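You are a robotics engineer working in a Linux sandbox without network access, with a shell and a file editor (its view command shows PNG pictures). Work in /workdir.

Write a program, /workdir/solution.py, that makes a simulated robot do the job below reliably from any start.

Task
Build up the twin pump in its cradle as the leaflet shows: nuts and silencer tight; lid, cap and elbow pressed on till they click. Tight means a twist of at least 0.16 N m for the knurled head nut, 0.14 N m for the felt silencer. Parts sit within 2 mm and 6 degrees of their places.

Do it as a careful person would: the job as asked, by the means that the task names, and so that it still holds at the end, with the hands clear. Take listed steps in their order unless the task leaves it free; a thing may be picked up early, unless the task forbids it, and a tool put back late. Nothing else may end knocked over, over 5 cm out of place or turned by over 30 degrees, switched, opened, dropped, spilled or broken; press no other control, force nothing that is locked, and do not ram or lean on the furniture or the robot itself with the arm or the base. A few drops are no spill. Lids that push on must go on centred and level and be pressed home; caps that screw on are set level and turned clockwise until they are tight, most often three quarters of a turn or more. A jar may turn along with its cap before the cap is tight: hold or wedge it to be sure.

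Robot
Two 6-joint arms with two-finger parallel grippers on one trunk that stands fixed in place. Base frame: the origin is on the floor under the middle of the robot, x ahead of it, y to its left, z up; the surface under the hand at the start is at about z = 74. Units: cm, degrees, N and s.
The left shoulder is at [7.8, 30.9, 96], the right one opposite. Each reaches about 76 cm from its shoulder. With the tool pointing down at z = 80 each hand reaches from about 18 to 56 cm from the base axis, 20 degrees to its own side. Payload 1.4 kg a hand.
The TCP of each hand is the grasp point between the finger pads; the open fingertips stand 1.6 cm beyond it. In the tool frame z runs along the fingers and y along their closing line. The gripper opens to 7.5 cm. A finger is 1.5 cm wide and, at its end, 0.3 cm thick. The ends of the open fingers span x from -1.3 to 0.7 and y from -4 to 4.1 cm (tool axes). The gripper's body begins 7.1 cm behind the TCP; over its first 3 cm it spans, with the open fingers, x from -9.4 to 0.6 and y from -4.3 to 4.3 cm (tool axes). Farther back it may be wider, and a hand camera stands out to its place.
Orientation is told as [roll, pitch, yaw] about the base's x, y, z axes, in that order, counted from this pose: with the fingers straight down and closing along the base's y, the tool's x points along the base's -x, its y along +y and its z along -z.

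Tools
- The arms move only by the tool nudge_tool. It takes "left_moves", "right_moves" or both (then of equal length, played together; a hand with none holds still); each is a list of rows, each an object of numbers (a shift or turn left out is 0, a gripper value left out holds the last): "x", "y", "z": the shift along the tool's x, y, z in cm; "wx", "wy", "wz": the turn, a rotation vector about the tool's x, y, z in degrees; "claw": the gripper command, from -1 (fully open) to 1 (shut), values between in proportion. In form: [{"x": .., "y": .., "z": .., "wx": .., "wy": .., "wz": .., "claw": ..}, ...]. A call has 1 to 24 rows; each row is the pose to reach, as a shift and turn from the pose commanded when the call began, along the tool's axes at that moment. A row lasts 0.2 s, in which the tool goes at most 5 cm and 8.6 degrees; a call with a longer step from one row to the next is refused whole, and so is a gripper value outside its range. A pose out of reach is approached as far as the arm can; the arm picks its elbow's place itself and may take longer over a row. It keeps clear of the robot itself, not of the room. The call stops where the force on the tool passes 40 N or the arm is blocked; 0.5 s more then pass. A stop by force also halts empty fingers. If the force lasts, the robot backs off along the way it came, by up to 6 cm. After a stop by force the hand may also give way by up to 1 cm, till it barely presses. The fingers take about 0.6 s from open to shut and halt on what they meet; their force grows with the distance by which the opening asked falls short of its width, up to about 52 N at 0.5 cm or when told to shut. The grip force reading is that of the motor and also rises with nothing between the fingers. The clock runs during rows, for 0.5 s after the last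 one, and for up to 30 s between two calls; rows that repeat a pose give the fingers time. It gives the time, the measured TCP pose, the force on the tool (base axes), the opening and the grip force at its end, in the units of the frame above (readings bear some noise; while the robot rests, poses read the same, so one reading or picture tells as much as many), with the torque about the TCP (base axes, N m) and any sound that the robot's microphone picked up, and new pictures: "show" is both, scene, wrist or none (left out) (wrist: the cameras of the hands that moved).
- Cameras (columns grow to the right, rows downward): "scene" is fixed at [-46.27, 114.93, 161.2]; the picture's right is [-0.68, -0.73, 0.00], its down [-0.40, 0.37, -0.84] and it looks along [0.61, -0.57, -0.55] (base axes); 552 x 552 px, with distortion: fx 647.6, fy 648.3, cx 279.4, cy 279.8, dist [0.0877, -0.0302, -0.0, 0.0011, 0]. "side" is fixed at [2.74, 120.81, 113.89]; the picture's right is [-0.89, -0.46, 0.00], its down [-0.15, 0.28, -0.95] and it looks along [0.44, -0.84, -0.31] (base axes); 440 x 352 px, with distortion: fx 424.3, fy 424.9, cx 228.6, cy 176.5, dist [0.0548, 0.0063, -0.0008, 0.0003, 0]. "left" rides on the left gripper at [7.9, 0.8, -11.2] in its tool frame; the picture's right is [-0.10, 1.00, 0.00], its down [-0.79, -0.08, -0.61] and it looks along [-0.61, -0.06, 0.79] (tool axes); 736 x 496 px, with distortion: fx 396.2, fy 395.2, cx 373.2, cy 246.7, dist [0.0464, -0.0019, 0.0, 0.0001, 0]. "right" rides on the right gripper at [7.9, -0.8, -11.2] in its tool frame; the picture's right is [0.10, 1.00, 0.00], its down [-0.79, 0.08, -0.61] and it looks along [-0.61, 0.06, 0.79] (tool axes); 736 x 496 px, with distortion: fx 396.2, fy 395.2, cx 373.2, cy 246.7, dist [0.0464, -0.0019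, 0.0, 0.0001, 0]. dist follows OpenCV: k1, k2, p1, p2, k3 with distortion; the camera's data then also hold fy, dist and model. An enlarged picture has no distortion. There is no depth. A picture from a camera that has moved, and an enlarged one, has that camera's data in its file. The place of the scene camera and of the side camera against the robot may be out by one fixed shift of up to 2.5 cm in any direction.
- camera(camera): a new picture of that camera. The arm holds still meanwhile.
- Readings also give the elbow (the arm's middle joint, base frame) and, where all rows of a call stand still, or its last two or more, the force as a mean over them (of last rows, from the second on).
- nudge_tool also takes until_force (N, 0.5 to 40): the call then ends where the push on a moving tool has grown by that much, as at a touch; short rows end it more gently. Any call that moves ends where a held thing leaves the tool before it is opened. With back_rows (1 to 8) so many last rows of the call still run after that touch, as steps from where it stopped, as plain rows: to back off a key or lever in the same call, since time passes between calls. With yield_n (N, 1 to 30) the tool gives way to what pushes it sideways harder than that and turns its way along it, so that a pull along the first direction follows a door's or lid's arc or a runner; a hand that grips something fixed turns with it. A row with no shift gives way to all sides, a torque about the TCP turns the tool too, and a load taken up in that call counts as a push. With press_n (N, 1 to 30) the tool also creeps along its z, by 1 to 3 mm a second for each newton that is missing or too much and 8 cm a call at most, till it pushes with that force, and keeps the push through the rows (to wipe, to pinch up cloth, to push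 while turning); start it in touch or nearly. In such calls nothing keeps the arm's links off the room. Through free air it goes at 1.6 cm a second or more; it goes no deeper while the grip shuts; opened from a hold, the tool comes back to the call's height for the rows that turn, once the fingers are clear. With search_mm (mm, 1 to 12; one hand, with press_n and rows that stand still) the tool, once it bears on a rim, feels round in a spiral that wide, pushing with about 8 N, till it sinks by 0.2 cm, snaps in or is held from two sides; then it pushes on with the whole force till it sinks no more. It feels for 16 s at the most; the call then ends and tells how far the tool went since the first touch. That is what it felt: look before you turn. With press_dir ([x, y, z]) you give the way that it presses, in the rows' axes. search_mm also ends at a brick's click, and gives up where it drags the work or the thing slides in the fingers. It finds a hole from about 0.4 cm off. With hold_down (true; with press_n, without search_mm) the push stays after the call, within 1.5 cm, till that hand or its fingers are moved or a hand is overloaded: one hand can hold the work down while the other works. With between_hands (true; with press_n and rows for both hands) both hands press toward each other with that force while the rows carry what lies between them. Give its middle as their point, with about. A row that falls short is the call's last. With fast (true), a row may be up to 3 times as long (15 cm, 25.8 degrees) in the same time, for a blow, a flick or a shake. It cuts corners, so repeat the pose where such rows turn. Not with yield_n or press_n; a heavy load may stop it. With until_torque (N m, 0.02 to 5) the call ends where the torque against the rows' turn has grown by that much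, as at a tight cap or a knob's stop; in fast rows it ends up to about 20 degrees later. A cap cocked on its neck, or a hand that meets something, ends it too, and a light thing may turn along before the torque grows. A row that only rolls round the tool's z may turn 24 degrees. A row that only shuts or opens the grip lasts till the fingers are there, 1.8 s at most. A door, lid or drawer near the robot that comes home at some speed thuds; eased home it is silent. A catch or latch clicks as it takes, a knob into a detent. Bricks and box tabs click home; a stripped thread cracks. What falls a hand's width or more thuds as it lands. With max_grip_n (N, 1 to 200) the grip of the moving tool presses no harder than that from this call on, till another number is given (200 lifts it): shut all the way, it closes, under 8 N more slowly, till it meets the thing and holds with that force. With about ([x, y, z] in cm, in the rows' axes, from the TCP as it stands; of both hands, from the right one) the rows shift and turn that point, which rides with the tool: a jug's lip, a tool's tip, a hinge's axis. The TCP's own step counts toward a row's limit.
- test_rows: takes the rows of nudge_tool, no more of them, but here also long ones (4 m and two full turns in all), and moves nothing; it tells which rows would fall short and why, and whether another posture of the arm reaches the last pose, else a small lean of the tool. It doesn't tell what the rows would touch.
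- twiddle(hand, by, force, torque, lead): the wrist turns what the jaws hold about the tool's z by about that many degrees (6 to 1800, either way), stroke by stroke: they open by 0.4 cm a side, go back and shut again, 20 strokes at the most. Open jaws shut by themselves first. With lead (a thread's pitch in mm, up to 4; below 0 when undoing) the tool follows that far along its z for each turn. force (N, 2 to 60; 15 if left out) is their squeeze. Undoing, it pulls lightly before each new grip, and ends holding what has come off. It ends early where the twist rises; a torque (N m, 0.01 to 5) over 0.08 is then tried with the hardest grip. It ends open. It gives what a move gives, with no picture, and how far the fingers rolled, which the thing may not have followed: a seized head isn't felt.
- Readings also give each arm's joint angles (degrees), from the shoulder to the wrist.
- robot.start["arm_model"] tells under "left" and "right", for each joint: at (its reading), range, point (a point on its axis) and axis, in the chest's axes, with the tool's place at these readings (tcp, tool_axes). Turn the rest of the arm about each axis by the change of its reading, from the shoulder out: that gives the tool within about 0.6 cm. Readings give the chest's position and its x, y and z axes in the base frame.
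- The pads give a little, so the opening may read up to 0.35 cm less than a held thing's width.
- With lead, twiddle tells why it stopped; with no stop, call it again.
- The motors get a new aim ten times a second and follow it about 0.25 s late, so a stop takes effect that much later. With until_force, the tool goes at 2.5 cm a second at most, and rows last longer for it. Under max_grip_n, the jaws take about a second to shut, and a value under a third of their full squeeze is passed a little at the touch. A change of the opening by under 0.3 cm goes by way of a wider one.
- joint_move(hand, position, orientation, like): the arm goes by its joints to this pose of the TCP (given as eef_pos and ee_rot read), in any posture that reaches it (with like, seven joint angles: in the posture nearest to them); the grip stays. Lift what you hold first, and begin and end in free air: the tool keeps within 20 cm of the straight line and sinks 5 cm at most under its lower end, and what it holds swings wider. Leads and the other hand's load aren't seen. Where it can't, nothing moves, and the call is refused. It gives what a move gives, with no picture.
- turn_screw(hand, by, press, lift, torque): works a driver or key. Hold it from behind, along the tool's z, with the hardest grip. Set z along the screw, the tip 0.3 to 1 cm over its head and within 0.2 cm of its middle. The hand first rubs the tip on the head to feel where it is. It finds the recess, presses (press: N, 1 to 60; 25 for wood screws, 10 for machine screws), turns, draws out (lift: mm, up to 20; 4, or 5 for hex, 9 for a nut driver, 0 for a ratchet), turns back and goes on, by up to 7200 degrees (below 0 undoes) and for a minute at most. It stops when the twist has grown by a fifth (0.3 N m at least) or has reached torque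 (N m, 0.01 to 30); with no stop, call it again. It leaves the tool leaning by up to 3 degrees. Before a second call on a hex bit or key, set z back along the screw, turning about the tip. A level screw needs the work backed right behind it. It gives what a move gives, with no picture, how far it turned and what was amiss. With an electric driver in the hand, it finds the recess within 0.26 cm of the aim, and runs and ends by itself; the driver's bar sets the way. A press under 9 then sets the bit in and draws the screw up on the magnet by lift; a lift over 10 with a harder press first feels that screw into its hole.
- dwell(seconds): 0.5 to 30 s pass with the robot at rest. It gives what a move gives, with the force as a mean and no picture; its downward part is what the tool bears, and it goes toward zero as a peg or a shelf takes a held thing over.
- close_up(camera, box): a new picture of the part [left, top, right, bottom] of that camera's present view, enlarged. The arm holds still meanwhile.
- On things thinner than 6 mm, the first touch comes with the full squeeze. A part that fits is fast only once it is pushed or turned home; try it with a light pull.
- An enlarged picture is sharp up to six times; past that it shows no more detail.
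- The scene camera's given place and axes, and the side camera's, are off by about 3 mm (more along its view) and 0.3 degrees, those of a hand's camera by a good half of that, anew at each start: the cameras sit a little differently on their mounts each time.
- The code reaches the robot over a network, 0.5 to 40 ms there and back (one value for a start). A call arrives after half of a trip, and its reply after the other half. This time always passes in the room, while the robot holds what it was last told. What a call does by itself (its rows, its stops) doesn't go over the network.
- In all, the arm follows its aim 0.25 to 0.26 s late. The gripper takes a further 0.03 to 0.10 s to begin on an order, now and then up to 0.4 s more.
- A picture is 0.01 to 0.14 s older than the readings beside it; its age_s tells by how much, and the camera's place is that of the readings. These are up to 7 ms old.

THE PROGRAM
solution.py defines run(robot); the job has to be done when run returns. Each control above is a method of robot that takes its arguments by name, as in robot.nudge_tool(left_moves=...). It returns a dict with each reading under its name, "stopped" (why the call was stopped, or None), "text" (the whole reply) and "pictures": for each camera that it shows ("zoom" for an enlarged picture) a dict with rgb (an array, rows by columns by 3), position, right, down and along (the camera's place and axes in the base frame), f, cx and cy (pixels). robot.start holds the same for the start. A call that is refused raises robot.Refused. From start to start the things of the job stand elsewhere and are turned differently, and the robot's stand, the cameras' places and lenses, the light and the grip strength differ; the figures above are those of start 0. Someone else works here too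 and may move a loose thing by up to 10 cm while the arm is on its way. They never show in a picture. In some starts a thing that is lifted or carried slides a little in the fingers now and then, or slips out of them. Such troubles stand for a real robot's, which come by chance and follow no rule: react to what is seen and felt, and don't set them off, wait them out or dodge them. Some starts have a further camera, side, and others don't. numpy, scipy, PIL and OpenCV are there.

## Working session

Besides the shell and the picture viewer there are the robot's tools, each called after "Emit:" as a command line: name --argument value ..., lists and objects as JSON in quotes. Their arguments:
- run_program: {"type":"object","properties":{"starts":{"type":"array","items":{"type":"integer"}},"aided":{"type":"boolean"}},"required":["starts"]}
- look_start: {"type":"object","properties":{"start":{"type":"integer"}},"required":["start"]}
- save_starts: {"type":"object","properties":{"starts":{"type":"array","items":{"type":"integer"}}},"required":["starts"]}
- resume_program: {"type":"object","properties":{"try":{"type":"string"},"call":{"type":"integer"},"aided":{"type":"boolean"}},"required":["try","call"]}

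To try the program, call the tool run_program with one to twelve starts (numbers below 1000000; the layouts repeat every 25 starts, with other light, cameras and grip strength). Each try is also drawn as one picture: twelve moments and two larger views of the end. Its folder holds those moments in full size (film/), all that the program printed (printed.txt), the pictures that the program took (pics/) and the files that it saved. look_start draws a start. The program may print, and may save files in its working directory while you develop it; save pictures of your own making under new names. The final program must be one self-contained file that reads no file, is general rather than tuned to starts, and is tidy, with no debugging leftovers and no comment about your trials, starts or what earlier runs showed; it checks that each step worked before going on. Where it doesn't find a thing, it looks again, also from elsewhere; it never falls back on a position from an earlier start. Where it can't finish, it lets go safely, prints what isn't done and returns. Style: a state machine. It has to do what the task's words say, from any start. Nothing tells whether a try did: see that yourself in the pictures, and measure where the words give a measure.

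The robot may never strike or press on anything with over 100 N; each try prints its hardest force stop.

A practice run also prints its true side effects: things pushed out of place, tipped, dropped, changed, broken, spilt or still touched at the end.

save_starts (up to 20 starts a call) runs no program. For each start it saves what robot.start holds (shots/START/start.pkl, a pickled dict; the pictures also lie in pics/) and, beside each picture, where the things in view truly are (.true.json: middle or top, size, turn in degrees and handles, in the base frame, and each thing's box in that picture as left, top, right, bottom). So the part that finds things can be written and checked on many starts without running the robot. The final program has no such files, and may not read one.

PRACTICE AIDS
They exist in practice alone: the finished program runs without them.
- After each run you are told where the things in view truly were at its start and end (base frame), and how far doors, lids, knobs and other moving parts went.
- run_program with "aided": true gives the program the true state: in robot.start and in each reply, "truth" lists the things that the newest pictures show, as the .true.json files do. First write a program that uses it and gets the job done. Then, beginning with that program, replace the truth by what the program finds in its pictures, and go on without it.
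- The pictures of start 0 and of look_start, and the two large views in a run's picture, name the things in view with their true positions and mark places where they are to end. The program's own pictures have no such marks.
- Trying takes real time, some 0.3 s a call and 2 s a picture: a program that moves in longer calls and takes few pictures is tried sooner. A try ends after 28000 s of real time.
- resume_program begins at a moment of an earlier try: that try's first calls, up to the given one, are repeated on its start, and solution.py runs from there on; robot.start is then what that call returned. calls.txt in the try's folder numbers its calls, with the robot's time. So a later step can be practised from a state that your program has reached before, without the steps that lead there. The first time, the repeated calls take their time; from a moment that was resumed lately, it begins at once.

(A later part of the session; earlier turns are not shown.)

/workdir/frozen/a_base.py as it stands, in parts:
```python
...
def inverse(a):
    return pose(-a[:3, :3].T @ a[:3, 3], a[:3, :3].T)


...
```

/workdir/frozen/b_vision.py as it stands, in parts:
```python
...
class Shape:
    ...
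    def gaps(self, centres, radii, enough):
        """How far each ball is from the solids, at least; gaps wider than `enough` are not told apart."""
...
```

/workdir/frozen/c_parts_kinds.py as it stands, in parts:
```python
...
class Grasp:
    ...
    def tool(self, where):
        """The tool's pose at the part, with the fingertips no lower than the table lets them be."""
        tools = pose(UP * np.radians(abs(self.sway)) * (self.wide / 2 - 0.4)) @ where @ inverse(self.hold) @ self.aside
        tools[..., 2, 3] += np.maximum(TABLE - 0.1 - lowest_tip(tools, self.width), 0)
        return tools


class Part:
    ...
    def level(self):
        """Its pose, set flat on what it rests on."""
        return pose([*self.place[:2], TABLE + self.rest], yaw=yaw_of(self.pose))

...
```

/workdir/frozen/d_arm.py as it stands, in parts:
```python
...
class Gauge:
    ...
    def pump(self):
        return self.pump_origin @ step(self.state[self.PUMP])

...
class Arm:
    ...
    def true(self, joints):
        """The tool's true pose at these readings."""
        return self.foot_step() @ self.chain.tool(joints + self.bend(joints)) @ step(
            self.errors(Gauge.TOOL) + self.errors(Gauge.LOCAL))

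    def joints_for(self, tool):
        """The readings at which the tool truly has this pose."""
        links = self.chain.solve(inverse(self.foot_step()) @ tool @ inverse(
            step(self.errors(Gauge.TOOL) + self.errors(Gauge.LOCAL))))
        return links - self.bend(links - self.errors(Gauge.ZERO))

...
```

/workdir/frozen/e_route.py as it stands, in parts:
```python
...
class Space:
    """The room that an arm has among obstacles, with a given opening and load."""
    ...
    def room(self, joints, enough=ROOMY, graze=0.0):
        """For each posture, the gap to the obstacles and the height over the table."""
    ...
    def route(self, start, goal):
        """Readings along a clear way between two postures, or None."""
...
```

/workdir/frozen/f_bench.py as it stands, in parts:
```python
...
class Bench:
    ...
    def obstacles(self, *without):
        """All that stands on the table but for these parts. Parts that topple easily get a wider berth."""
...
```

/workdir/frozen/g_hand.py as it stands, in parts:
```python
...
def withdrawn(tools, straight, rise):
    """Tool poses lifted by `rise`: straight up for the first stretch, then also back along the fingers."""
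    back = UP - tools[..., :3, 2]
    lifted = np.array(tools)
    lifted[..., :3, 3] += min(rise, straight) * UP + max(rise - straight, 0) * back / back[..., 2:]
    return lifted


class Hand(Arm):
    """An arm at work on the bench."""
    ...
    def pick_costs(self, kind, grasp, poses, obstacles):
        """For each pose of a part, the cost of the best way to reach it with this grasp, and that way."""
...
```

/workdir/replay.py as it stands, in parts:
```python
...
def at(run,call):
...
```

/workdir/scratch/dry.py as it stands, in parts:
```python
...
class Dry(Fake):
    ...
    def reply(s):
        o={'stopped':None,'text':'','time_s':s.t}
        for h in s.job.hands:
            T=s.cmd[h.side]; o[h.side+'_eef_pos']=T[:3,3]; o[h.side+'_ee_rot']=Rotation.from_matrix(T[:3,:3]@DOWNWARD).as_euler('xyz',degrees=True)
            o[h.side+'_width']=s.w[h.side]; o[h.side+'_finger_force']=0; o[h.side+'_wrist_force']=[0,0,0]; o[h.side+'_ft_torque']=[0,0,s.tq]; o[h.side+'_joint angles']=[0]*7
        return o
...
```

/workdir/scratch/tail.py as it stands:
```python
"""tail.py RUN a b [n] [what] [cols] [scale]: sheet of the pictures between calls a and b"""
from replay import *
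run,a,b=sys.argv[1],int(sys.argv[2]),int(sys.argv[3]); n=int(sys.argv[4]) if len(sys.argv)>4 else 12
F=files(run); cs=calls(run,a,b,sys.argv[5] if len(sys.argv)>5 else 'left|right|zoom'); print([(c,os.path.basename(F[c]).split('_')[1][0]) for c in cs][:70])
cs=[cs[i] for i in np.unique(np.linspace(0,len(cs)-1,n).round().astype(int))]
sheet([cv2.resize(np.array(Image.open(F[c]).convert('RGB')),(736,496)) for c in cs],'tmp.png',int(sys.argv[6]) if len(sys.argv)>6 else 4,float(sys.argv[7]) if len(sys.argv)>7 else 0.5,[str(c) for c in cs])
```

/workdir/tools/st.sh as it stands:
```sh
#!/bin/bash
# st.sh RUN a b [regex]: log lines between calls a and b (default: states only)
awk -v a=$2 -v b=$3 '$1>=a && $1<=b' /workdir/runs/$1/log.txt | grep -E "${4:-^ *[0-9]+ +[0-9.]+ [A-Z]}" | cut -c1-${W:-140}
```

View /workdir/tmp.png

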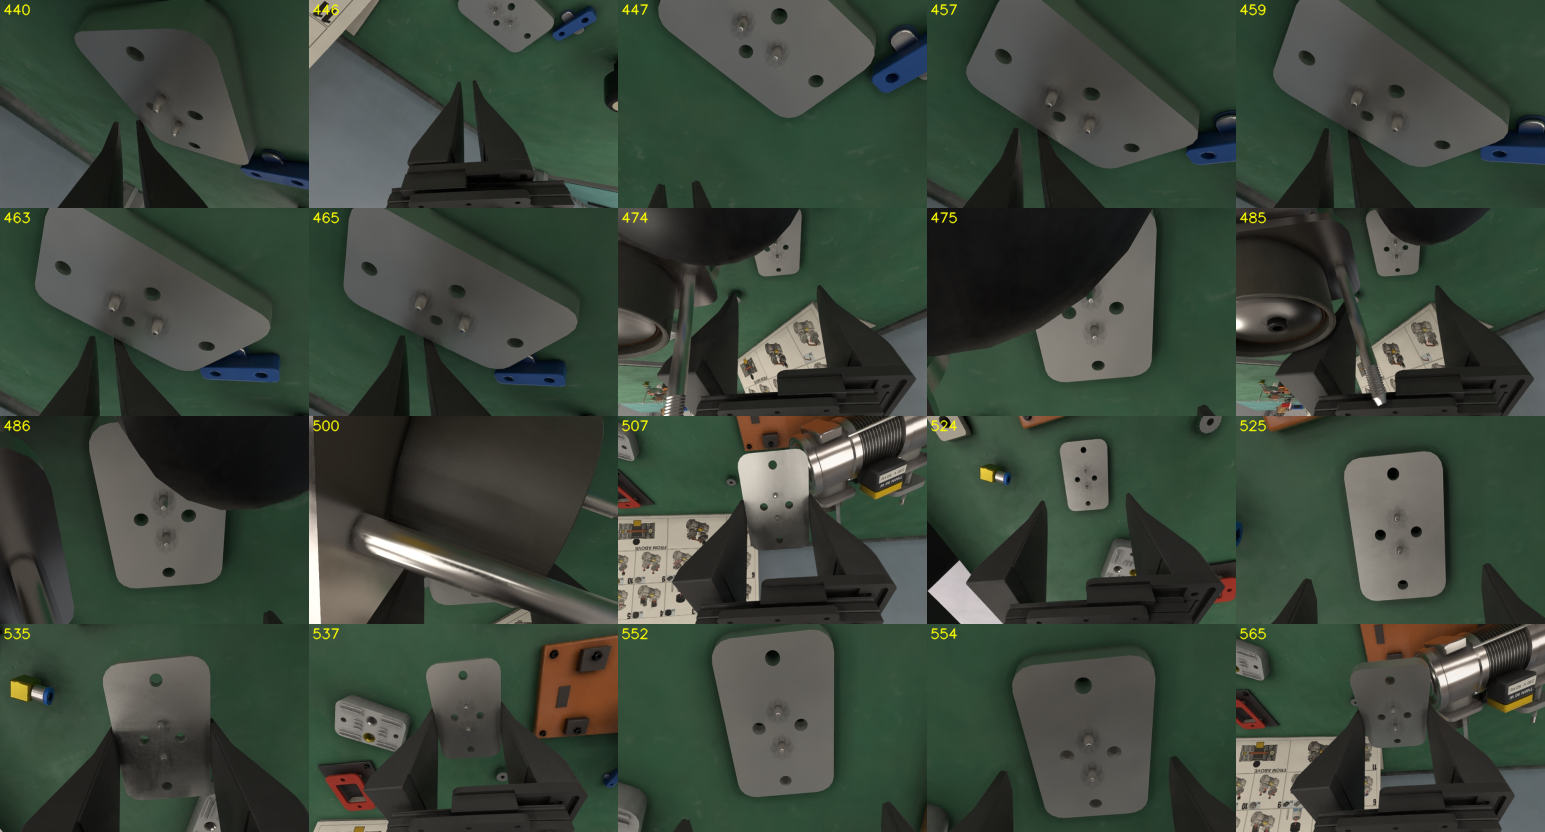

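```bash
cd /workdir; W=200 tools/st.sh 036_start211 444 469 . | cut -c1-150; grep -E "^ *(468|469|470|473|476) " runs/036_start211/calls.txt | cut -c1-300; cat src/e_route.py
```

```text
 444  530.8 CHOOSE valve plate  cpu 47
 444  530.8 APPROACH valve plate left valve plate at [64. 23.] tilt 30 cost 2.3 -> drag [-6.8 -1.8] dip 0.6 cpu 50
 446  534.9    fit pump 0.00 0 [0. 0. 0. 0. 0. 0.]
 446  534.9    scan 14 sure 14 []
 447  534.9    fit valve plate 0.99 130 [ 0.23 -0.42  0.06  0.03  0.07  0.6 ]
 447  534.9 DRAG valve plate  cpu 50
 449  537.4    fit valve plate 1.00 172 [ 0.03  0.   -0.01  0.09  0.14 -0.14]
 451  539.0    settle True [-0.05 -0.02  0.01 -0.26  0.48  0.2 ]
 452  539.8    sink 0.40 -0.06 [68.57 24.29 75.86] [11.5 -0.6 -0.6] 2
 453  540.5    sink 0.40 0.47 [68.61 24.3  75.4 ] [ 6.4 -0.7  1.8] 2
 454  541.2    sink 0.31 0.40 [68.47 24.38 75.  ] [-5.5 -0.4  2.1] 2
 455  542.2    bear [-0. -0. -3.] [68.31 24.41 74.72] [ 9.3 -1.5  1.2] 2
 457  543.9    fit valve plate 0.99 189 [-0.03  0.17 -0.01  0.26 -0.05  1.05]
 457  543.9    see True [63.77 23.28 73.99] 104.61 tips [67.83 24.38 74.72]
 459  546.1    fit valve plate 0.98 188 [-0.16  0.2  -0.01  0.2  -0.01  4.04]
 459  546.1    see True [62.59 23.12 74.  ] 108.63 tips [66.55 24.44 74.75]
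 461  548.2    fit valve plate 0.98 189 [-0.1   0.22 -0.    0.16 -0.04  2.82]
 461  548.2    see True [61.4  22.89 74.  ] 111.44 tips [65.28 24.35 74.77]
 463  550.2    fit valve plate 0.98 191 [-0.11  0.23  0.02  0.15 -0.01  3.28]
 463  550.2    see True [60.13 22.59 74.01] 114.71 tips [63.9  24.21 74.79]
 465  552.2    fit valve plate 0.99 190 [-0.09  0.23 -0.    0.15 -0.03  2.68]
 465  552.2    see True [58.94 22.26 74.  ] 117.39 tips [62.62 24.01 74.79]
 467  554.4    fit valve plate 0.99 191 [-0.11  0.23  0.02  0.07  0.03  3.21]
 467  554.4    see True [57.66 21.84 74.01] 120.59 tips [61.21 23.74 74.81]
 468  555.5    bear [0. 0. 0.] [61.35 23.84 74.89] [-1.1  0.4 -0.1] 2
 469  557.3 CHOOSE valve plate  cpu 52
 469  557.3 APPROACH valve plate left valve plate at [57.7 21.8] tilt 20 cost 1.5 -> seat cpu 52
468 555.5 s nudge_tool
469 557.3 s nudge_tool
470 558.4 s nudge_tool
473 564.6 s nudge_tool
476 567.4 s nudge_tool

# ---------------------------------------------------------------- room to move

class Space:
    """The room that an arm has among obstacles, with a given opening and load."""

    ROOMY, HIGH = 1.7, 7.8

    def __init__(self, arm, obstacles, width, load=None):
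        self.arm, self.obstacles = arm, obstacles
        self.hand = self.centres, self.radii = hand_balls(arm.side, width)
        self.low = self.centres[:, 2] > -0.5
        if load is not None:
            self.centres = np.r_[self.centres, load]
            self.radii = np.r_[self.radii, np.zeros(len(load))]
            self.low = np.r_[self.low, np.ones(len(load), bool)]

    def gaps(self, joints, enough=ROOMY, graze=0.0):
        """The narrowest gap at each posture. Fingertips and load may come `graze` nearer to the table."""
        return np.minimum(*self.room(joints, enough, graze))

    def room(self, joints, enough=ROOMY, graze=0.0):
        """For each posture, the gap to the obstacles and the height over the table."""
        tools = self.arm.true(joints)
        centres = self.centres @ tools[:, :3, :3].transpose(0, 2, 1) + tools[:, None, :3, 3]
        places, axes, _ = self.arm.chain.forward(joints)
        motor = -self.arm.chain.sign * axes[:, 4]
        links = [places[:, 2] + share * (places[:, 3] - places[:, 2]) for share in (0.3, 0.5, 0.7, 0.85, 1.0)]
        links += [places[:, 3:5].mean(1), places[:, 4] + 3.5 * motor, places[:, 4] + 6.5 * motor]
        centres = np.concatenate([centres, np.stack(links, 1)], 1)
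        radii = np.r_[self.radii, np.full(len(links), 4.6)]
        above = centres[..., 2] - radii - TABLE + graze * np.r_[self.low, np.zeros(len(links))]
        gaps = np.minimum(self.obstacles.gaps(centres, radii, enough).min(1), self.own_gaps(joints, enough))
        return gaps, above.min(1)

    def own_gaps(self, joints, enough):
        """How near the hand comes to the trunk and to its own arm, by the readings, as the robot itself judges it."""
        (centres, radii), (places, _, tools) = self.hand, self.arm.chain.forward(joints)
        centres = centres @ tools[:, :3, :3].transpose(0, 2, 1) + tools[:, None, :3, 3]
        upper, offsets = unit(places[:, 2:3] - places[:, 1:2]), centres - places[:, 1:2]
        along = (offsets * upper).sum(2, keepdims=True).clip(0, Chain.UPPER)
        gaps = [np.linalg.norm(offsets - along * upper, axis=2) - radii - 5.5,
                np.linalg.norm((centres - self.arm.chain.foot)[..., :2], axis=2) - radii - 6.6,
                TRUNK.gaps(centres, radii, enough + 0.9) - 0.9]
        return np.min(gaps, (0, 2))

    def route(self, start, goal):
        """Readings along a clear way between two postures, or None."""
        ends = np.array([start, goal])
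        end_gaps, end_heights = self.room(ends)
        end_places = self.arm.chain.tool(ends)[:, :3, 3]
        if end_gaps[1] < -0.4 or self.arm.slack(goal) < -1.5:
            return None

        def leg(a, b):
            count = int(np.abs((b - a) * [1.0, 1.0, 0.8, 0.5, 0.4, 0.3]).max() / 1.2) + 1
            return a + np.outer(np.arange(1, count + 1) / count, b - a)

        def clear(joints):
            away = np.linalg.norm(self.arm.chain.tool(joints)[:, None, :3, 3] - end_places, axis=2)
            gaps, heights = self.room(joints)
            roomy = gaps >= np.minimum((end_gaps - 0.15 + 0.15 * away).min(1), self.ROOMY - 0.2)
            high = heights >= np.minimum((end_heights - 0.5 + 0.25 * away).min(1), self.HIGH)
            return roomy & high & (self.arm.slack(joints) > min(self.arm.slack(ends).min() - 0.1, 0))

        if clear(leg(start, goal)).all():
            return leg(start, goal)
        random = np.random.default_rng(0)
        for count, wander in ((60, 1.0), (150, 1.6)):
            nodes = start + np.outer(random.uniform(-0.5, 1.5, count).clip(0, 1), goal - start)
            change = random.normal(size=(count, 6)) * [4, 0, 9, 6, 4, 8] * wander
            change[:, 1] = -random.uniform(2, 32 * wander, count)
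            change[:, 3] -= change[:, 1] * random.uniform(0.3, 1, count) + change[:, 2]
            nodes = nodes + change
            raised = np.array([shifted(tool, UP * rise) for tool in self.arm.true(ends) for rise in (2, 4, 7, 11, 16)])
            nodes = np.r_[self.arm.joints_for(raised), nodes]
            nodes = nodes[self.arm.slack(nodes) > 3]
            nodes = np.r_[ends, nodes[clear(nodes)]]
            lengths = np.linalg.norm((nodes[:, None] - nodes) * [1.0, 1.0, 0.8, 0.5, 0.4, 0.3], axis=2) + 4
            lengths[0, 1] = lengths[1, 0] = np.inf
            checked = set()
            for _ in range(4 * count):
                total, before = dijkstra(np.where(np.isfinite(lengths), lengths, 0),
                                         indices=1, return_predecessors=True)
                if not np.isfinite(total[0]):
                    break
                stops = [0]
                while stops[-1] != 1:
                    stops.append(before[stops[-1]])
                for a, b in zip(stops, stops[1:]):
                    if (a, b) not in checked and not clear(leg(nodes[a], nodes[b])).all():
                        lengths[a, b] = lengths[b, a] = np.inf
                        break
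                    checked.add((a, b))
                else:
                    return np.concatenate([leg(nodes[a], nodes[b]) for a, b in zip(stops, stops[1:])])
        return None
```

```bash
cd /workdir; cat > scratch/c211.py <<'E'
from replay import *
run='036_start211'
for c in (445,448,455,466,468,469,473,476,480,484,487,496,499,502):
    job=at(run,c); h=job.fitter
    sp=Space(h,h.obstacles(),h.width)
    T=inverse(job.bench.gauge.pump)@h.tool; C=inverse(job.bench.gauge.pump)@h.camera
    print(c,np.round(h.joints),np.round(T[:3,3],1),'cam',np.round(C[:3,3],1),'gap',np.round(sp.gaps(h.joints[None]),2),h.reply.get('left_wrist_force'))
print(job.bench.gauge.pump.round(2))
E
./py scratch/c211.py; ls runs/036_start211/film; ./py scratch/tail.py 036_start211 474 500 6 'left|right|zoom' 3 0.65
```

```text
445 [ 4. 60. 48. 41. 96. 60.] [23.  -2.5 10.3] cam [13.2 -9.1 17. ] gap [1.7] [-1.7, -0.4, -0.6]
448 [ 4. 72. 39. 37. 96. 59.] [25.3 -1.9  4. ] cam [15.5 -8.5 10.6] gap [1.61] [-13.4, 0.7, 1.0]
455 [ 4. 73. 43. 33. 96. 59.] [25.  -1.8  1.7] cam [15.2 -8.4  8.2] gap [0.02] [9.3, -1.5, 1.2]
466 [ 6. 53. 84. 11. 99. 62.] [17.9 -2.7  1.7] cam [ 8.  -9.8  7.9] gap [-0.] [8.4, 1.1, 1.1]
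468 [ 6. 53. 84. 11. 99. 62.] [18.  -2.6  1.9] cam [ 8.2 -9.7  7.9] gap [-0.06] [-1.1, 0.4, -0.1]
469 [  6.  40.  87.  22. 100.  62.] [15.7 -2.7 10.2] cam [ 5.9 -9.8 16.3] gap [0.3] [3.3, 0.8, -1.7]
473 [  7.  56.  52.  59.  74. -48.] [14.3 -3.2  9.9] cam [ 9.2  6.6 17.8] gap [1.09] [-12.4, 0.8, -1.5]
476 [  7.  60.  55.  47.  78. -49.] [17.5 -2.5  6.3] cam [11.6  6.9 14.1] gap [1.7] [4.4, 2.9, 8.6]
480 [  6.  57.  52.  53.  79. -49.] [16.7 -1.8  9.1] cam [10.9  7.4 17.1] gap [1.56] [3.2, -0.8, -2.8]
484 [  6.  56.  53.  58.  74. -47.] [14.2 -3.1  9.9] cam [ 9.   6.6 17.7] gap [1.01] [-10.3, 0.7, -1.5]
487 [  8.  62.  56.  44.  75. -45.] [16.5 -4.3  3.2] cam [10.7  5.4 10.7] gap [0.82] [2.0, -0.6, 1.4]
496 [  7.  63.  58.  46.  75. -46.] [14.8 -3.9  1.4] cam [9.6 5.8 9.4] gap [0.18] [1.0, -1.7, -1.6]
499 [  6.  58.  54.  59.  74. -48.] [12.7 -2.6  7.5] cam [ 8.2  7.1 15.8] gap [0.03] [0.6, -0.3, -6.5]
502 [  6.  57.  53.  63.  74. -48.] [12.1 -2.5  8.4] cam [ 7.8  7.2 16.9] gap [-0.32] [-7.0, 0.6, -9.5]
[[ 1.    0.    0.   42.54]
 [-0.    1.   -0.   26.22]
 [-0.    0.    1.   74.31]
 [ 0.    0.    0.    1.  ]]
00_0s.png
01_55s.png
02_103s.png
03_158s.png
04_244s.png
05_374s.png
06_517s.png
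07_708s.png
08_872s.png
09_1073s.png
10_1253s.png
11_1474s.png
[(474, 'l'), (475, 'z'), (477, 'z'), (485, 'l'), (486, 'z'), (488, 'z'), (500, 'z')]
```

View /workdir/tmp.png

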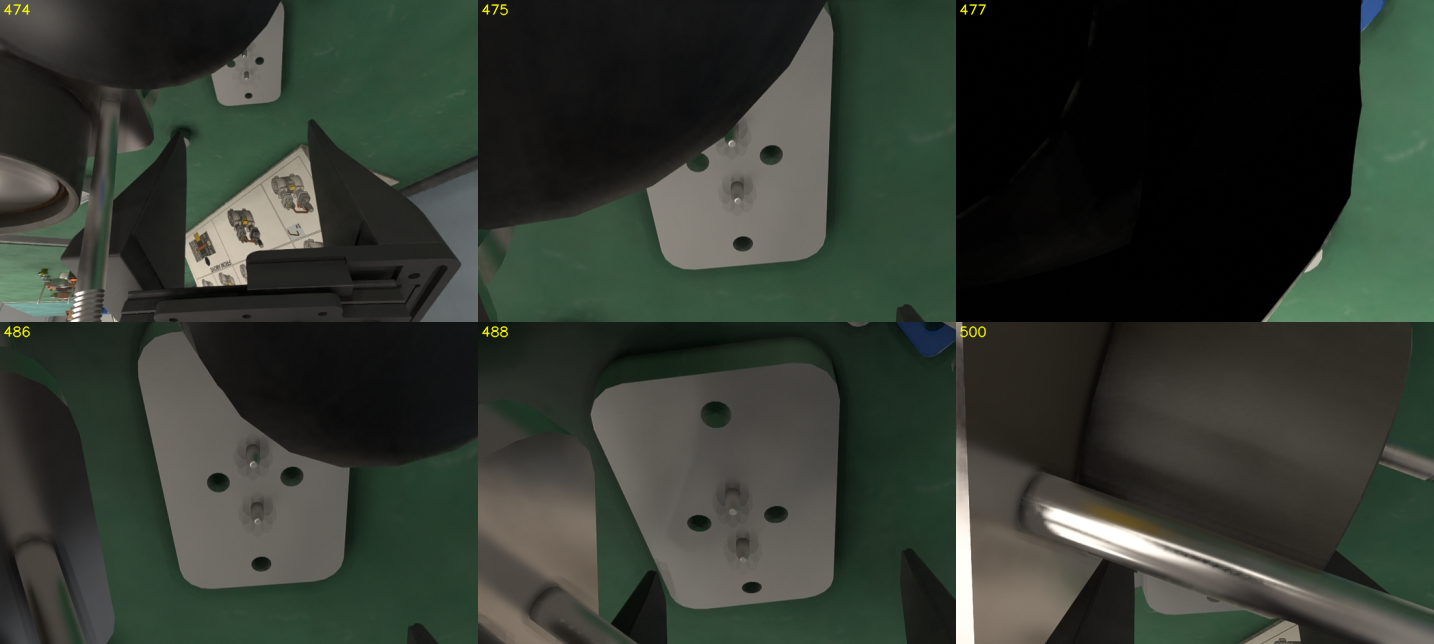

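```bash
cd /workdir; cat > scratch/c211b.py <<'E'
from replay import *
run='036_start211'
job=at(run,473); goal=job.fitter.joints.copy()
job=at(run,472); h=job.fitter
sp=Space(h,h.obstacles(),h.width)
print(h.width, sp.room(np.array([h.joints,goal])))
plan=job.plan
part=plan.part
part.pose = h.pick_costs(part.kind, plan.grasp, part.level[None], job.bench.obstacles(part))[1][0]
goal2=h.joints_for(withdrawn(plan.grasp.tool(part.level), 1.5, Hand.CLEAR)); print(goal.round(),goal2.round())
path=sp.route(h.joints,goal2)
P=inverse(job.bench.gauge.pump)
for j in path[::3]:
    t=P@h.true(j); print(j.round(),t[:3,3].round(1),(t@h.mount)[:3,3].round(1),sp.room(j[None])[0].round(2))
E
./py scratch/c211b.py; grep -n "def hand_balls" -A32 src/*.py | cut -c1-150; grep -n "USUAL" src/f_bench.py
```

```text
7.09 (array([-1.39,  1.08]), array([7.63, 8.66]))
[  7.  56.  52.  59.  74. -48.] [  6.  56.  53.  58.  74. -48.]
[ 6. 40. 86. 23. 99. 58.] [15.5 -2.8 10. ] [ 5.3 -9.4 16.2] [-1.44]
[ 6. 42. 82. 27. 96. 46.] [14.9 -3.   9.7] [ 4.  -7.9 16.1] [-1.1]
[ 6. 44. 78. 30. 93. 35.] [14.4 -3.1  9.5] [ 3.  -6.  16.2] [-0.63]
[ 6. 45. 75. 34. 90. 23.] [14.1 -3.   9.5] [ 2.5 -3.9 16.4] [0.86]
[ 6. 47. 71. 38. 88. 11.] [13.8 -3.   9.5] [ 2.5 -1.7 16.8] [1.53]
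[ 6. 49. 68. 42. 85. -1.] [13.7 -2.9  9.5] [ 3.   0.4 17.1] [1.64]
[  6.  50.  64.  46.  82. -13.] [13.7 -2.8  9.6] [ 4.   2.5 17.4] [0.81]
[  6.  52.  60.  50.  80. -24.] [13.9 -2.8  9.7] [ 5.4  4.2 17.6] [-0.6]
[  6.  54.  57.  54.  77. -36.] [14.1 -2.9  9.8] [ 7.2  5.7 17.7] [1.23]
[  6.  56.  53.  58.  74. -48.] [14.5 -3.2  9.9] [ 9.3  6.7 17.7] [1.04]
src/c_parts.py:11:def hand_balls(side, width):
src/c_parts.py-12-    """Centres and radii of balls that fill the hand, in the tool frame. The fingers' ends come first."""
src/c_parts.py-13-    balls = []
src/c_parts.py-14-    for z, back, thick in ((1.3, -0.8, 0.32), (0.7, -1.3, 0.42), (0.0, -1.8, 0.53), (-0.8, -2.4, 0.65),
src/c_parts.py-15-                           (-1.7, -3.1, 0.9), (-2.7, -3.9, 1.3), (-3.9, -4.9, 1.8), (-5.4, -7.8, 2.4)):
src/c_parts.py-16-        radius = thick / 2
src/c_parts.py-17-        for x in np.linspace(0.65 - radius, back + radius, int((0.65 - back - thick) / max(radius, 0.45)) + 2):
src/c_parts.py-18-            balls += [(x, sign * (width / 2 + radius), z, radius + 0.02 * (1.3 - z)) for sign in (-1, 1)]
src/c_parts.py-19-    reach = max(4.4, width / 2 + 2.6) - 1.1
src/c_parts.py-20-    balls += [(x, y, -7.9, 1.6) for x in np.linspace(-8.3, 0.1, 5) for y in np.linspace(-reach, reach, 5)]
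src/c_parts.py-21-    balls += [(x, y, -6.4, 1.0) for x in (-9.1, -7.9) for y in np.array([-1, -0.6, 0.6, 1]) * reach]
src/c_parts.py-22-    balls += [(-4.4, 0, z, 3.5) for z in (-11, -14, -17, -20)] + [(-8.2, 0, -10.5, 2.2)]
src/c_parts.py-23-    camera = camera_mount(side) @ [0, 0, -1.2, 1]
src/c_parts.py-24-    balls += [(*np.interp(k, [0, 7], [0, 1]) * (camera[:3] - [-1, 0, -13]) + [-1, 0, -13], 1.0) for k in range(7)]
src/c_parts.py-25-    balls.append((*camera[:3], 1.75))
src/c_parts.py-26-    balls = np.array(balls)
src/c_parts.py-27-    return balls[:, :3], balls[:, 3]
src/c_parts.py-28-
src/c_parts.py-29-
src/c_parts.py-30-def hand_cover(width):
src/c_parts.py-31-    """The solids of the hand that stand in its camera's view, in the tool frame."""
src/c_parts.py-32-    shape = Shape()
src/c_parts.py-33-    finger = np.array([(0.6, 0, 1.55), (-0.8, 0, 1.4), (0.6, 0.33, 1.55), (-0.8, 0.33, 1.4), (0.72, 0, -6),
src/c_parts.py-34-                       (0.72, 2.4, -5.4), (-4.8, 0, -3.8), (-7.8, 0, -5.6), (-7.8, 2.4, -5.6)]) + [0, width / 2, 0]
src/c_parts.py-35-    shape.solid(finger[:7].tolist() + [(-4.8, width / 2 + 2.0, -5.6)]).solid(finger[4:])
src/c_parts.py-36-    shape.solid((finger[:7] * [1, -1, 1]).tolist() + [(-4.8, -width / 2 - 2.0, -5.6)]).solid(finger[4:] * [1, -1, 1])
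src/c_parts.py-37-    return shape.prism(outline(10.6, 11 + 0.4 * width, 0, (-4.1, 0)), -10, -6.4)
src/c_parts.py-38-
src/c_parts.py-39-
src/c_parts.py-40-def finger_shape(side, width):
src/c_parts.py-41-    """The edges of the fingers and their carriages, in the tool frame."""
src/c_parts.py-42-    mirror, half = 1 if side == "left" else -1, width / 2
src/c_parts.py-43-    shape = Shape()
20:    USUAL, NARROW, LEAST = 0.3, 0.08, -0.25
24:        self.gauge, self.margin = gauge, self.USUAL
```

```bash
cd /workdir; cat src/d_arm.py | sed -n '/^class Arm/,$p'
```

```text
class Arm:
    """One arm: its readings, its true pose, and moves that allow for the friction in its joints."""

    OPEN = 7.5
    TIPS = np.array([0.0, 0.0, 1.5])
    FRICTION = np.array([0.22, 0.72, 0.52, 0.5, 0.5, 0.38])
    PLAY = np.array([0.15, 0.03, 0.0, 0.0, 0.08, 0.03])
    JERK = np.array([0.08, 0.14, 0.14, 0.14, 0.08, 0.12])
    SAG = np.array([0.5, 1.4, 1.3, 1.5, 3.0, 2.0])
    STIFFNESS = np.radians([80, 80, 80, 10, 10, 10])
    SUBSETS = np.array(list(itertools.product((0.0, 1.0), repeat=6)))

    def __init__(self, robot, side, gauge):
        self.robot, self.side, self.gauge = robot, side, gauge
        self.chain = Chain(side)
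        self.first = 0 if side == "left" else 30
        self.mount = camera_mount(side)
        self.friction, self.sag = self.FRICTION.copy(), np.zeros(6)
        self.joints, self.clicks = None, 0
        self.take(robot.start)
        self.aim, self.astray = self.joints.copy(), True
        # The joints' errors are known to all but cancel at the fingertips.
        posture = np.array([0.0, 26.0, 94.0, 60.0, 90.0, 0.0])
        rows = self.sensitivity(posture)[:3]
        miss = step_of(inverse(self.true(posture)) @ shifted(self.chain.tool(posture), -0.4 * UP))[:3]
        total, noise = rows @ gauge.doubt @ rows.T, 0.3 ** 2 * np.eye(3)
        share = total @ np.linalg.inv(total + noise)
        gauge.learn(rows, total, share @ miss, share @ noise)

    # -- readings and true poses

    def take(self, reply):
        turned = Rotation.from_euler("xyz", reply[self.side + "_ee_rot"], degrees=True).as_matrix()
        joints = self.chain.solve(pose(reply[self.side + "_eef_pos"], turned @ DOWNWARD))
        if self.joints is not None:
            self.gauge.fade(self.first, 0.98 * np.exp(-norm(joints - self.joints) / 25))
        self.joints = joints
        self.width = float(reply[self.side + "_width"])
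        self.force = np.array(reply[self.side + "_wrist_force"], float)
        self.reply = reply
        heard = reply.get("text", "").partition("heard:")[2]
        self.clicks += "snap" in heard or "click" in heard

    def errors(self, part):
        return self.gauge.state[self.first:self.first + 30][part]

    def foot_step(self):
        foot = pose(self.chain.foot)
        return foot @ step(self.errors(Gauge.FOOT)) @ inverse(foot)

    def bend(self, joints):
        return self.errors(Gauge.ZERO) + self.errors(Gauge.GIVE) * self.chain.torques(joints)

    def true(self, joints):
        """The tool's true pose at these readings."""
        return self.foot_step() @ self.chain.tool(joints + self.bend(joints)) @ step(
            self.errors(Gauge.TOOL) + self.errors(Gauge.LOCAL))

    def joints_for(self, tool):
        """The readings at which the tool truly has this pose."""
        links = self.chain.solve(inverse(self.foot_step()) @ tool @ inverse(
            step(self.errors(Gauge.TOOL) + self.errors(Gauge.LOCAL))))
        return links - self.bend(links - self.errors(Gauge.ZERO))

    def slack(self, joints):
        return np.minimum(self.chain.slack(joints), (joints + self.bend(joints))[..., 2] - Chain.LOW[2])

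    @property
    def links(self):
        """The readings less the play in the gears."""
        return self.joints - self.PLAY * np.clip((self.aim - self.joints) / 0.3, -1, 1)

    @property
    def tool(self):
        return self.true(self.links)

    @property
    def camera(self):
        return self.tool @ self.mount

    def sensitivity(self, joints):
        """How the tool's true pose, as a step in its own frame, changes with the gauge's states."""
        tool = self.true(joints)
        rates = np.kron(np.eye(2), tool[:3, :3].T) @ self.chain.rates(joints + self.bend(joints), tool[:3, 3])
        rows = np.zeros((6, len(self.gauge.state)))
        rows[:, self.first:self.first + 30] = np.c_[
            rates, rates * self.chain.torques(joints), adjoint(inverse(tool) @ pose(self.chain.foot)),
                                                    np.eye(6), np.eye(6)]
        return rows

    # -- moves

    def claw(self, width):
        return float(np.clip(1 - 2 * width / self.OPEN, -1, 1))

    def send(self, aims, width=None, **options):
        """Plays these joint aims as rows of one call. False if it was stopped or fell short."""
        back = inverse(self.chain.tool(self.aim))
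        rows = [dict(zip(("x", "y", "z", "wx", "wy", "wz"), map(float, step_of(back @ tool))))
                for tool in self.chain.tool(np.array(aims))]
        if width is not None:
            rows = [dict(row, claw=self.claw(width)) for row in rows]
        self.take(self.robot.nudge_tool(**{self.side + "_moves": rows}, **options))
        self.aim = np.array(aims[-1])
        if self.reply["stopped"] or "out of reach" in self.reply["text"] or np.abs(self.aim - self.joints).max() > 14:
            self.aim, self.astray = self.joints.copy(), True
            return False
        return True

    def leads(self, way):
        """How far the aims must run ahead for the joints to move this way against their friction."""
        return np.where(way == 0, self.aim - self.joints, self.sag + way * self.friction)

    def learn_leads(self, way):
        """Takes note of how far the joints lag after they have moved this way in free air."""
        miss = self.aim - self.joints - self.leads(way)
        usual = miss.clip(-0.4, 0.4)
        unusual = (miss - usual).clip(-self.SAG / 2, self.SAG / 2)
        self.sag = np.clip(self.sag + 0.15 * usual + 0.7 * unusual, -self.SAG, self.SAG)
        self.astray = self.astray or (np.abs(self.sag) >= self.SAG).any()
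        self.friction = np.clip(self.friction + 0.06 * usual * way, 0.5 * self.FRICTION, 1.6 * self.FRICTION)

    def strain(self, force, point, joints):
        """How far the aims must lie beyond the joints for a point of the tool to push with this force."""
        rates = self.chain.rates(joints, carry(self.chain.tool(joints), point))
        return np.degrees(rates[:3].T @ force) / 100 / self.STIFFNESS

    def follow(self, path, pace=4.0, push=None, **options):
        """Moves through these readings, gently at both ends, at `pace` cm a row at most. False if stopped.

        With `push`, the fingertips bear down with so many newtons all along.
        """
        path, stride = np.r_[[self.joints], path], 3 if options.get("fast") else 1
        tools = self.chain.tool(path)
        shifts = np.linalg.norm(np.diff(tools[:, :3, 3], axis=0), axis=1)
        turns = Rotation.from_matrix(tools[:-1, :3, :3].transpose(0, 2, 1) @ tools[1:, :3, :3]).magnitude()
        swings = np.abs(np.diff(path[:, :3], axis=0)).max(1)
        needs = [shifts / pace, np.degrees(turns) / min(1.7 * pace + 1, 7.5 * stride), swings / min(1.5 + 2 * pace, 8)]
        run = np.r_[0, np.cumsum(np.max(needs, 0) + 1e-6)]
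        ease = 2.5 if path[-1, 2] < 70 and run[-1] > 1.5 else 1.0
        count = int(np.ceil(run[-1] + (1 + ease) / 2))
        speeds = np.minimum(np.minimum(np.arange(count) + 0.5, (np.arange(count)[::-1] + 0.5) / ease), 1.0)
        marks = np.r_[0, np.cumsum(speeds)] * run[-1] / speeds.sum()
        stations = np.stack([np.interp(marks, run, column) for column in path.T], 1)
        aims, turning, change = [], stations[0], np.zeros(6)
        idle = self.aim - self.joints if push is None else self.sag
        for station in stations[1:]:
            moved = np.abs(station - turning) > 0.08
            change = np.where(moved, np.where((station - turning) * change > 0, change, 0) + station - turning, change)
            turning = np.where(moved, station, turning)
            aims.append(station + np.where(change == 0, idle, self.leads(np.sign(change)))
                        + self.strain(-(push or 0) * UP, self.TIPS, station))
        while len(aims):
            rows = self.short_rows(aims, stride)
            aims = rows[24:]
            if not self.send(rows[:24], **options):
                return False
        if push is None and run[-1] > 3:
            self.learn_leads(np.sign(change) * (np.abs(change) > 1))
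        return True

    def short_rows(self, aims, stride=1):
        """Keeps the aims short of the joints' ends, and splits rows that would be refused as too long."""
        rows, pending = [self.aim], list(np.clip(aims, Chain.LOW - 1.5, Chain.HIGH + 1.5)[::-1])
        while pending:
            move = step_of(inverse(self.chain.tool(rows[-1])) @ self.chain.tool(pending[-1]))
            if max(norm(move[:3]) / 4.8, norm(move[3:]) / 8.4) > stride:
                pending.append((rows[-1] + pending[-1]) / 2)
            else:
                rows.append(pending.pop())
        return rows[1:]

    def glide(self, goal, pace=1.5, **options):
        """Moves the tool straight to a true pose. False if it was stopped."""
        return self.follow(self.joints_for(between(self.tool, goal)), pace, **options)

    def eased(self, tools):
        """The readings along these poses, as far as they go, with the tool leaning outward where the arm needs it."""
        across = np.cross(unit((tools[0, :3, 3] - self.chain.foot) * [1, 1, 0]), UP) @ tools[0, :3, :3]
        joints = self.joints_for(tools[:, None] @ np.array([swung(self.TIPS, lean * across) for lean in range(25)]))
        fits = self.slack(joints) > min(self.slack(self.joints) - 0.3, 1.0)
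        count = max(np.argmin(np.r_[fits.any(1), False]), 1)
        return joints[np.arange(count), np.maximum.accumulate(fits.argmax(1))[:count]]

    def miss(self, goal, point):
        """What is left to go, in base axes, at a point of the tool."""
        tool = self.tool
        return np.r_[carry(goal, point) - carry(tool, point), turn_of(goal[:3, :3] @ tool[:3, :3].T)]

    def rates(self, point):
        return self.chain.rates(self.joints, carry(self.chain.tool(self.joints), point))

    def best_change(self, miss, point, scales):
        """The change of the joints that best removes the miss, sparing joints whose jerks would do more harm."""
        rates = self.rates(point) / scales[:, None]
        used = rates * self.SUBSETS[:, None, :]
        changes = np.linalg.solve(used.transpose(0, 2, 1) @ used + 0.02 * np.eye(6),
                                  (used.transpose(0, 2, 1) @ (miss / scales))[..., None])[..., 0]
        costs = ((changes @ rates.T - miss / scales) ** 2).sum(1) + self.SUBSETS @ ((self.JERK * rates) ** 2).sum(0)
        return changes[np.argmin(costs[1:]) + 1]

    def creep(self, goal, point, scales):
        """One small move toward a true pose, in free air."""
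        change = self.best_change(self.miss(goal, point), point, scales)
        before, way = self.joints, np.sign(change)
        aim = self.links + change + self.leads(way) + self.PLAY * way
        aim = np.where(way * (aim - self.aim) < np.abs(change) * 0.6, self.aim + 0.6 * change, aim)
        self.send(self.short_rows([np.where(way == 0, self.aim, aim)]))
        self.learn_leads(way * (way * (self.joints - before) > 0.25))

    def settle(self, goal, point=(0, 0, 0), across=0.06, along=0.12, angle=1.0, tries=8):
        """Brings a point of the tool to its place in free air, within these bounds. True if it got there."""
        scales = np.array([across, across, along, angle, angle, 0.7 * angle])
        for attempt in range(tries + 1):
            miss = self.miss(goal, point) / scales
            if max(norm(miss[:2]), abs(miss[2]), norm(miss[3:])) < 1 + 0.08 * attempt:
                return True
            if attempt < tries:
                self.creep(goal, point, scales)
        return False

    def bear(self, force, point):
        """Makes a point of the tool push with this force, in base axes, from where it is."""
        aim = self.joints + self.sag + self.strain(force, point, self.joints)
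        self.send(self.short_rows([(self.aim + aim) / 2, aim]))

    def relax(self):
        self.bear(np.zeros(3), self.TIPS)

    def grip(self, width, rows=1):
        self.send([self.aim] * rows, width)

    def regain(self):
        """Makes the aim known again after the robot has moved it by itself. Needs free air."""
        aim = self.chain.tool(self.aim)
        angles = Rotation.from_matrix(aim[:3, :3] @ DOWNWARD).as_euler("xyz", degrees=True)
        with contextlib.suppress(self.robot.Refused):
            self.take(self.robot.joint_move(hand=self.side, position=aim[:3, 3].tolist(), orientation=angles.tolist(),
                                            like=list(self.reply[self.side + "_joint angles"])))
            self.astray, self.sag = False, np.zeros(6)

    # -- pictures

    def picture(self):
        return View(self.robot.camera(camera=self.side)["pictures"][self.side])

    def close_up(self, lens, points, sharpness=55.0):
        """An enlarged picture of these points of the camera's frame, with at most so many pixels to the cm."""
        pixels = lens.project(points).clip(0, lens.size - 1)
        least = lens.focal[0] / (sharpness * points[:, 2].mean())
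        size = np.clip(max((np.ptp(pixels, axis=0) / lens.size).max() * 1.1, least), 0.17, 1) * lens.size
        corner = np.clip((pixels.min(0) + pixels.max(0) - size) / 2, 0, lens.size - size)
        box = [int(value) for value in np.r_[corner, corner + size]]
        return View(self.robot.close_up(camera=self.side, box=box)["pictures"]["zoom"])
```

```bash
cd /workdir; for r in 213 217 221 230; do n=$(grep -m1 "CHECK reed" runs/036_start$r/log.txt | awk '{print $1}'); W=130 tools/st.sh 036_start$r $n $((n+14)) "fit reed|INSPECT|colour"; done; cat solution.py; echo; grep -n -B12 -A3 "TROUBLE screw" runs/036_start223/log.txt | cut -c1-150; grep -n -B3 -A8 "TROUBLE approach" runs/036_start214/log.txt | cut -c1-150
```

```text
 552  627.4    fit reed valve 0.99 113 [-0.02  0.01  0.04 -0.23 -0.1  -0.05]
 552  627.4 INSPECT reed valve  cpu 52
 555  631.6    fit reed valve 0.00 0 [0. 0. 0. 0. 0. 0.]
 557  635.0    fit reed valve 0.00 0 [0. 0. 0. 0. 0. 0.]
 559  640.5    fit reed valve 0.00 0 [0. 0. 0. 0. 0. 0.]
 564  658.2    fit reed valve 0.98 134 [ 0.33  0.12  0.02  0.11 -0.06  0.39]
 499  598.5    fit reed valve 0.97 114 [-0.03 -0.01  0.05  0.39  0.22 -0.53]
 499  598.5 INSPECT reed valve  cpu 53
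 502  603.2    fit reed valve 0.00 0 [0. 0. 0. 0. 0. 0.]
 504  607.2    fit reed valve 0.00 0 [0. 0. 0. 0. 0. 0.]
 506  611.6    fit reed valve 0.00 0 [0. 0. 0. 0. 0. 0.]
 510  616.0    fit reed valve 0.97 131 [ 0.03  0.07  0.04  0.18 -0.01  0.28]
 497  570.4    fit reed valve 0.98 113 [-0.03 -0.02  0.03 -0.24  0.05 -0.2 ]
 497  570.4 INSPECT reed valve  cpu 48
 500  575.0    fit reed valve 0.00 0 [0. 0. 0. 0. 0. 0.]
 502  578.4    fit reed valve 0.00 0 [0. 0. 0. 0. 0. 0.]
 504  583.9    fit reed valve 0.00 0 [0. 0. 0. 0. 0. 0.]
 509  593.9    fit reed valve 0.98 139 [ 0.57  0.13  0.05  0.04 -0.01 -0.1 ]
 555  627.7    fit reed valve 0.93 138 [ 0.08 -0.02  0.14  0.01  0.21 -0.21]
 555  627.7 INSPECT reed valve  cpu 55
 558  632.1    fit reed valve 0.94 107 [ 0.01 -0.    0.11  0.08 -0.03 -0.37]
 563  640.0    fit reed valve 1.00 139 [ 0.06  0.23  0.01  0.02 -0.02  0.35]
 565  642.6    fit reed valve 0.97 139 [-0.01 -0.01  0.02 -0.03 -0.16  0.02]
import os, sys
sys.path[:0] = ['/workdir/scratch', '/workdir']
os.environ['SRC'] = '/workdir/frozen'
from dev import *


def force(job):
    check, seated, hit = Job.check, Hand.see_seated, set()
    def forced_check(s):
        r = check(s); log('FORCED check said', r); return 'inspect'
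    def forced_seated(s, part, sharp=40.0):
        n = len(s.bench.fitted)
        if sharp == 50.0 and n in (13, 18) and n not in hit:
            hit.add(n); raise Trouble('forced re-entry')
        if sharp == 50.0 and n == 15:
            return False
        return seated(s, part, sharp)
    Job.check, Hand.see_seated = forced_check, forced_seated


def run(robot):
    dev_run(robot, setup=force if os.getcwd()[-3:] in ('213', '217', '221', '230') else None)

1339-1297 1629.0    swing [ 3.11 -6.31 17.79] yaw -139.0 lag [-0.08  0.11 -0.18 -0.05  0.09 -0.1 ] W [ 2.59 -0.59  1.06 -0.06] tq 0.22 F [1.8 0.9 3.4]
1340-1298 1629.8    swing [ 3.09 -6.34 17.76] yaw -139.0 lag [-0.08  0.11 -0.18 -0.05  0.09 -0.1 ] W [ 2.59 -0.59  1.05 -0.06] tq 0.26 F [-2.1  2.4  3
1341-1299 1630.5    swing [ 3.08 -6.35 17.74] yaw -139.1 lag [-0.08  0.11 -0.18 -0.05  0.09 -0.1 ] W [ 2.59 -0.59  1.05 -0.06] tq 0.17 F [0.3 3.5 4.9]
1342-1300 1631.2    swing [ 3.08 -6.36 17.72] yaw -139.2 lag [-0.08  0.11 -0.18 -0.05  0.09 -0.1 ] W [ 2.58 -0.6   1.05 -0.06] tq 0.19 F [-8.   4.9  1
1343-1301 1632.2    bear [0. 0. 0.] [45.22 15.17 92.03] [-0.1  2.6  6.1] 2
1344-1302 1633.1    grip 3.56 -> 3.53 0.00
1345-1303 1637.3    swing [ 0.17 -6.72 17.69] yaw 89.8 lag [-1.36  0.74 -1.6  -2.88  1.11  2.22] W [19.94 -4.08  7.24  0.22] tq -0.12 F [-13.1   2.9  
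1346-1304 1637.3    fit pump 0.75 466 [ 0.06  0.01 -0.13  0.02  0.14  0.25]
1347-1304 1637.3    fit nut 0.94 40 [-0.   -0.03 -0.08  0.59 -0.16  0.  ]
1348-1304 1637.3    seated True [ 3.43 -6.02 17.4 ] 0.61
1349-1308 1640.5    settle False [ 1.02  0.61  0.04  1.2  -2.93  0.45]
1350-1309 1641.5    grip 0.00 -> 0.01 35.90
1351:1309 1641.5 TROUBLE screw
1352-1309 1641.5 RECOVER nut  cpu 113
1353-1310 1642.5    bear [0. 0. 0.] [45.66 16.03 91.83] [ 2.6 -1.1  8.2] 2
1354-1311 1643.7    grip 2.50 -> 2.39 0.10
1544-1447 1879.8    fit pipe 0.95 112 [-0.05 -0.17  0.07 -0.03  0.09  0.08]
1545-1447 1879.8 CHOOSE pipe  cpu 113
1546-1447 1879.8 APPROACH pipe left pipe at [23.5 26.1] tilt 10 cost 2.0 -> seat cpu 113
1547:1447 1879.8 TROUBLE approach
1548-1447 1879.8 RECOVER pipe  cpu 118
1549-1448 1886.7    bear [0. 0. 0.] [23.21 27.57 85.23] [-1.7  0.4 -1.2] 3
1550-1449 1887.9    grip 3.63 -> 3.64 0.10
1551-1450 1888.8    bear [0. 0. 0.] [ 21.99 -52.09 100.86] [ 1.9 -1.8  1.7] 0
1552-1451 1890.0    grip 5.95 -> 5.95 0.20
1553-1451 1890.0 CHOOSE pipe  cpu 118
1554-1451 1890.0 APPROACH pipe left pipe at [23.5 26.1] tilt 10 cost 3.5 -> seat cpu 118
1555-1452 1891.1    grip 2.43 -> 2.46 0.10
1556:1452 1891.1 TROUBLE approach
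1557-1452 1891.1 RECOVER pipe  cpu 123
1558-1453 1896.7    bear [0. 0. 0.] [23.27 27.58 85.25] [-1.5  0.7 -0.7] 3
1559-1454 1897.9    grip 3.66 -> 3.64 0.10
1560-1455 1898.8    bear [0. 0. 0.] [ 21.96 -52.1  100.86] [ 2.  -0.3  0.4] 0
1561-1456 1900.0    grip 7.15 -> 7.17 0.00
1562-1456 1900.0 CHOOSE pipe  cpu 123
1563-1456 1900.0 APPROACH pipe left pipe at [23.5 26.1] tilt 20 cost 3.5 -> seat cpu 123
1564-1457 1901.1    grip 2.43 -> 2.43 0.00
```

```bash
cd /workdir; for r in 212 214 215 216 218 220 223; do echo $r $(tail -1 runs/036_start$r/printed.txt); done; grep -n -i "stopped" runs/036_start218/texts.txt | head -8 | cut -c1-200; grep -n -i "stop" runs/036_start218/log.txt | head | cut -c1-200
```

```text
212 fitted 20 pump [43. 21.04 74.26]
214 fitted 20 pump [37.49 26.25 74.26]
215 fitted 20 pump [42.65 21.29 74.28]
216 fitted 20 pump [37.33 26.14 74.25]
218 fitted 20 pump [36.72 26.31 74.24]
220 fitted 20 pump [42.44 21.05 74.31]
223 fitted 20 pump [42.03 21.54 74.26]
14251:stopped in row 1 (left hand): the force on the tool passed its limit at 40 N (the readings are from after the stop); the commanded pose is now the measured one
14274:stopped in row 1 (left hand): the force on the tool passed its limit at 40 N (the readings are from after the stop); the commanded pose is now the measured one
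16330:stopped in row 8 (left hand): the held thing left the tool; the commanded pose is now the measured one
21078:stopped in row 3 (left hand): the torque grew by the amount asked; the commanded pose is now the measured one
23414:stopped in row 23 (left hand): the torque grew by the amount asked; the commanded pose is now the measured one
25820:stopped in row 3 (left hand): the torque grew by the amount asked; the commanded pose is now the measured one
26309:stopped in row 3 (left hand): the torque grew by the amount asked; the commanded pose is now the measured one
27293:stopped in row 1 (left hand): the force on the tool passed its limit at 40 N (the readings are from after the stop); the commanded pose is now the measured one
1216:1234 1455.0    swing [ 3.33  6.25 17.8 ] yaw 109.4 lag [0.01 0.33 0.07 0.13 0.11 1.65] W [ 1.39 -0.87 -0.45  0.33] tq -0.01 F [-1.4  1.4 -0.2] w 1.97 stopped in row 3 (left hand): the torque grew
1350:1354 1653.5    swing [-3.19  5.82 17.88] yaw -34.0 lag [-0.11  0.29  0.13 -0.15  0.13  0.  ] W [ 0.81  0.58 -0.98 -0.  ] tq 0.03 F [ 0.3  0.4 -0.4] w 1.91 stopped in row 23 (left hand): the torqu
1487:1478 1842.8    swing [ 3.32 -5.75 17.71] yaw 90.7 lag [-0.1   0.26  0.06 -0.17 -0.04 -0.13] W [ 1.02  0.19 -0.53 -0.03] tq -0.07 F [-3.   0.9 -1.8] w 1.98 stopped in row 3 (left hand): the torque
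1510:1501 1863.3    swing [ 3.33 -5.82 17.83] yaw 84.5 lag [-0.1   0.26 -0.2   0.01 -0.05 -0.13] W [ 2.84 -0.42  0.86  0.  ] tq -0.08 F [-2.3  1.  -1.7] w 1.96 stopped in row 3 (left hand): the torque
1715:1710 2182.1    swing [-3.41 -6.37 17.87] yaw -90.9 lag [-0.03  0.29  0.03 -0.02  0.06 -0.01] W [ 1.34 -0.25 -0.37 -0.03] tq 0.04 F [ 2.8 -0.8  1.2] w 1.95 stopped in row 3 (left hand): the torque
2031:2020 2597.3    swing [ 0.31  6.89 20.15] yaw -78.4 lag [-0.07  0.29  0.1  -0.19  0.05 -0.09] W [ 0.87  0.46 -0.74 -0.03] tq -0.04 F [2.8 0.5 2.2] w 3.04 stopped in row 5 (left hand): the torque g
```

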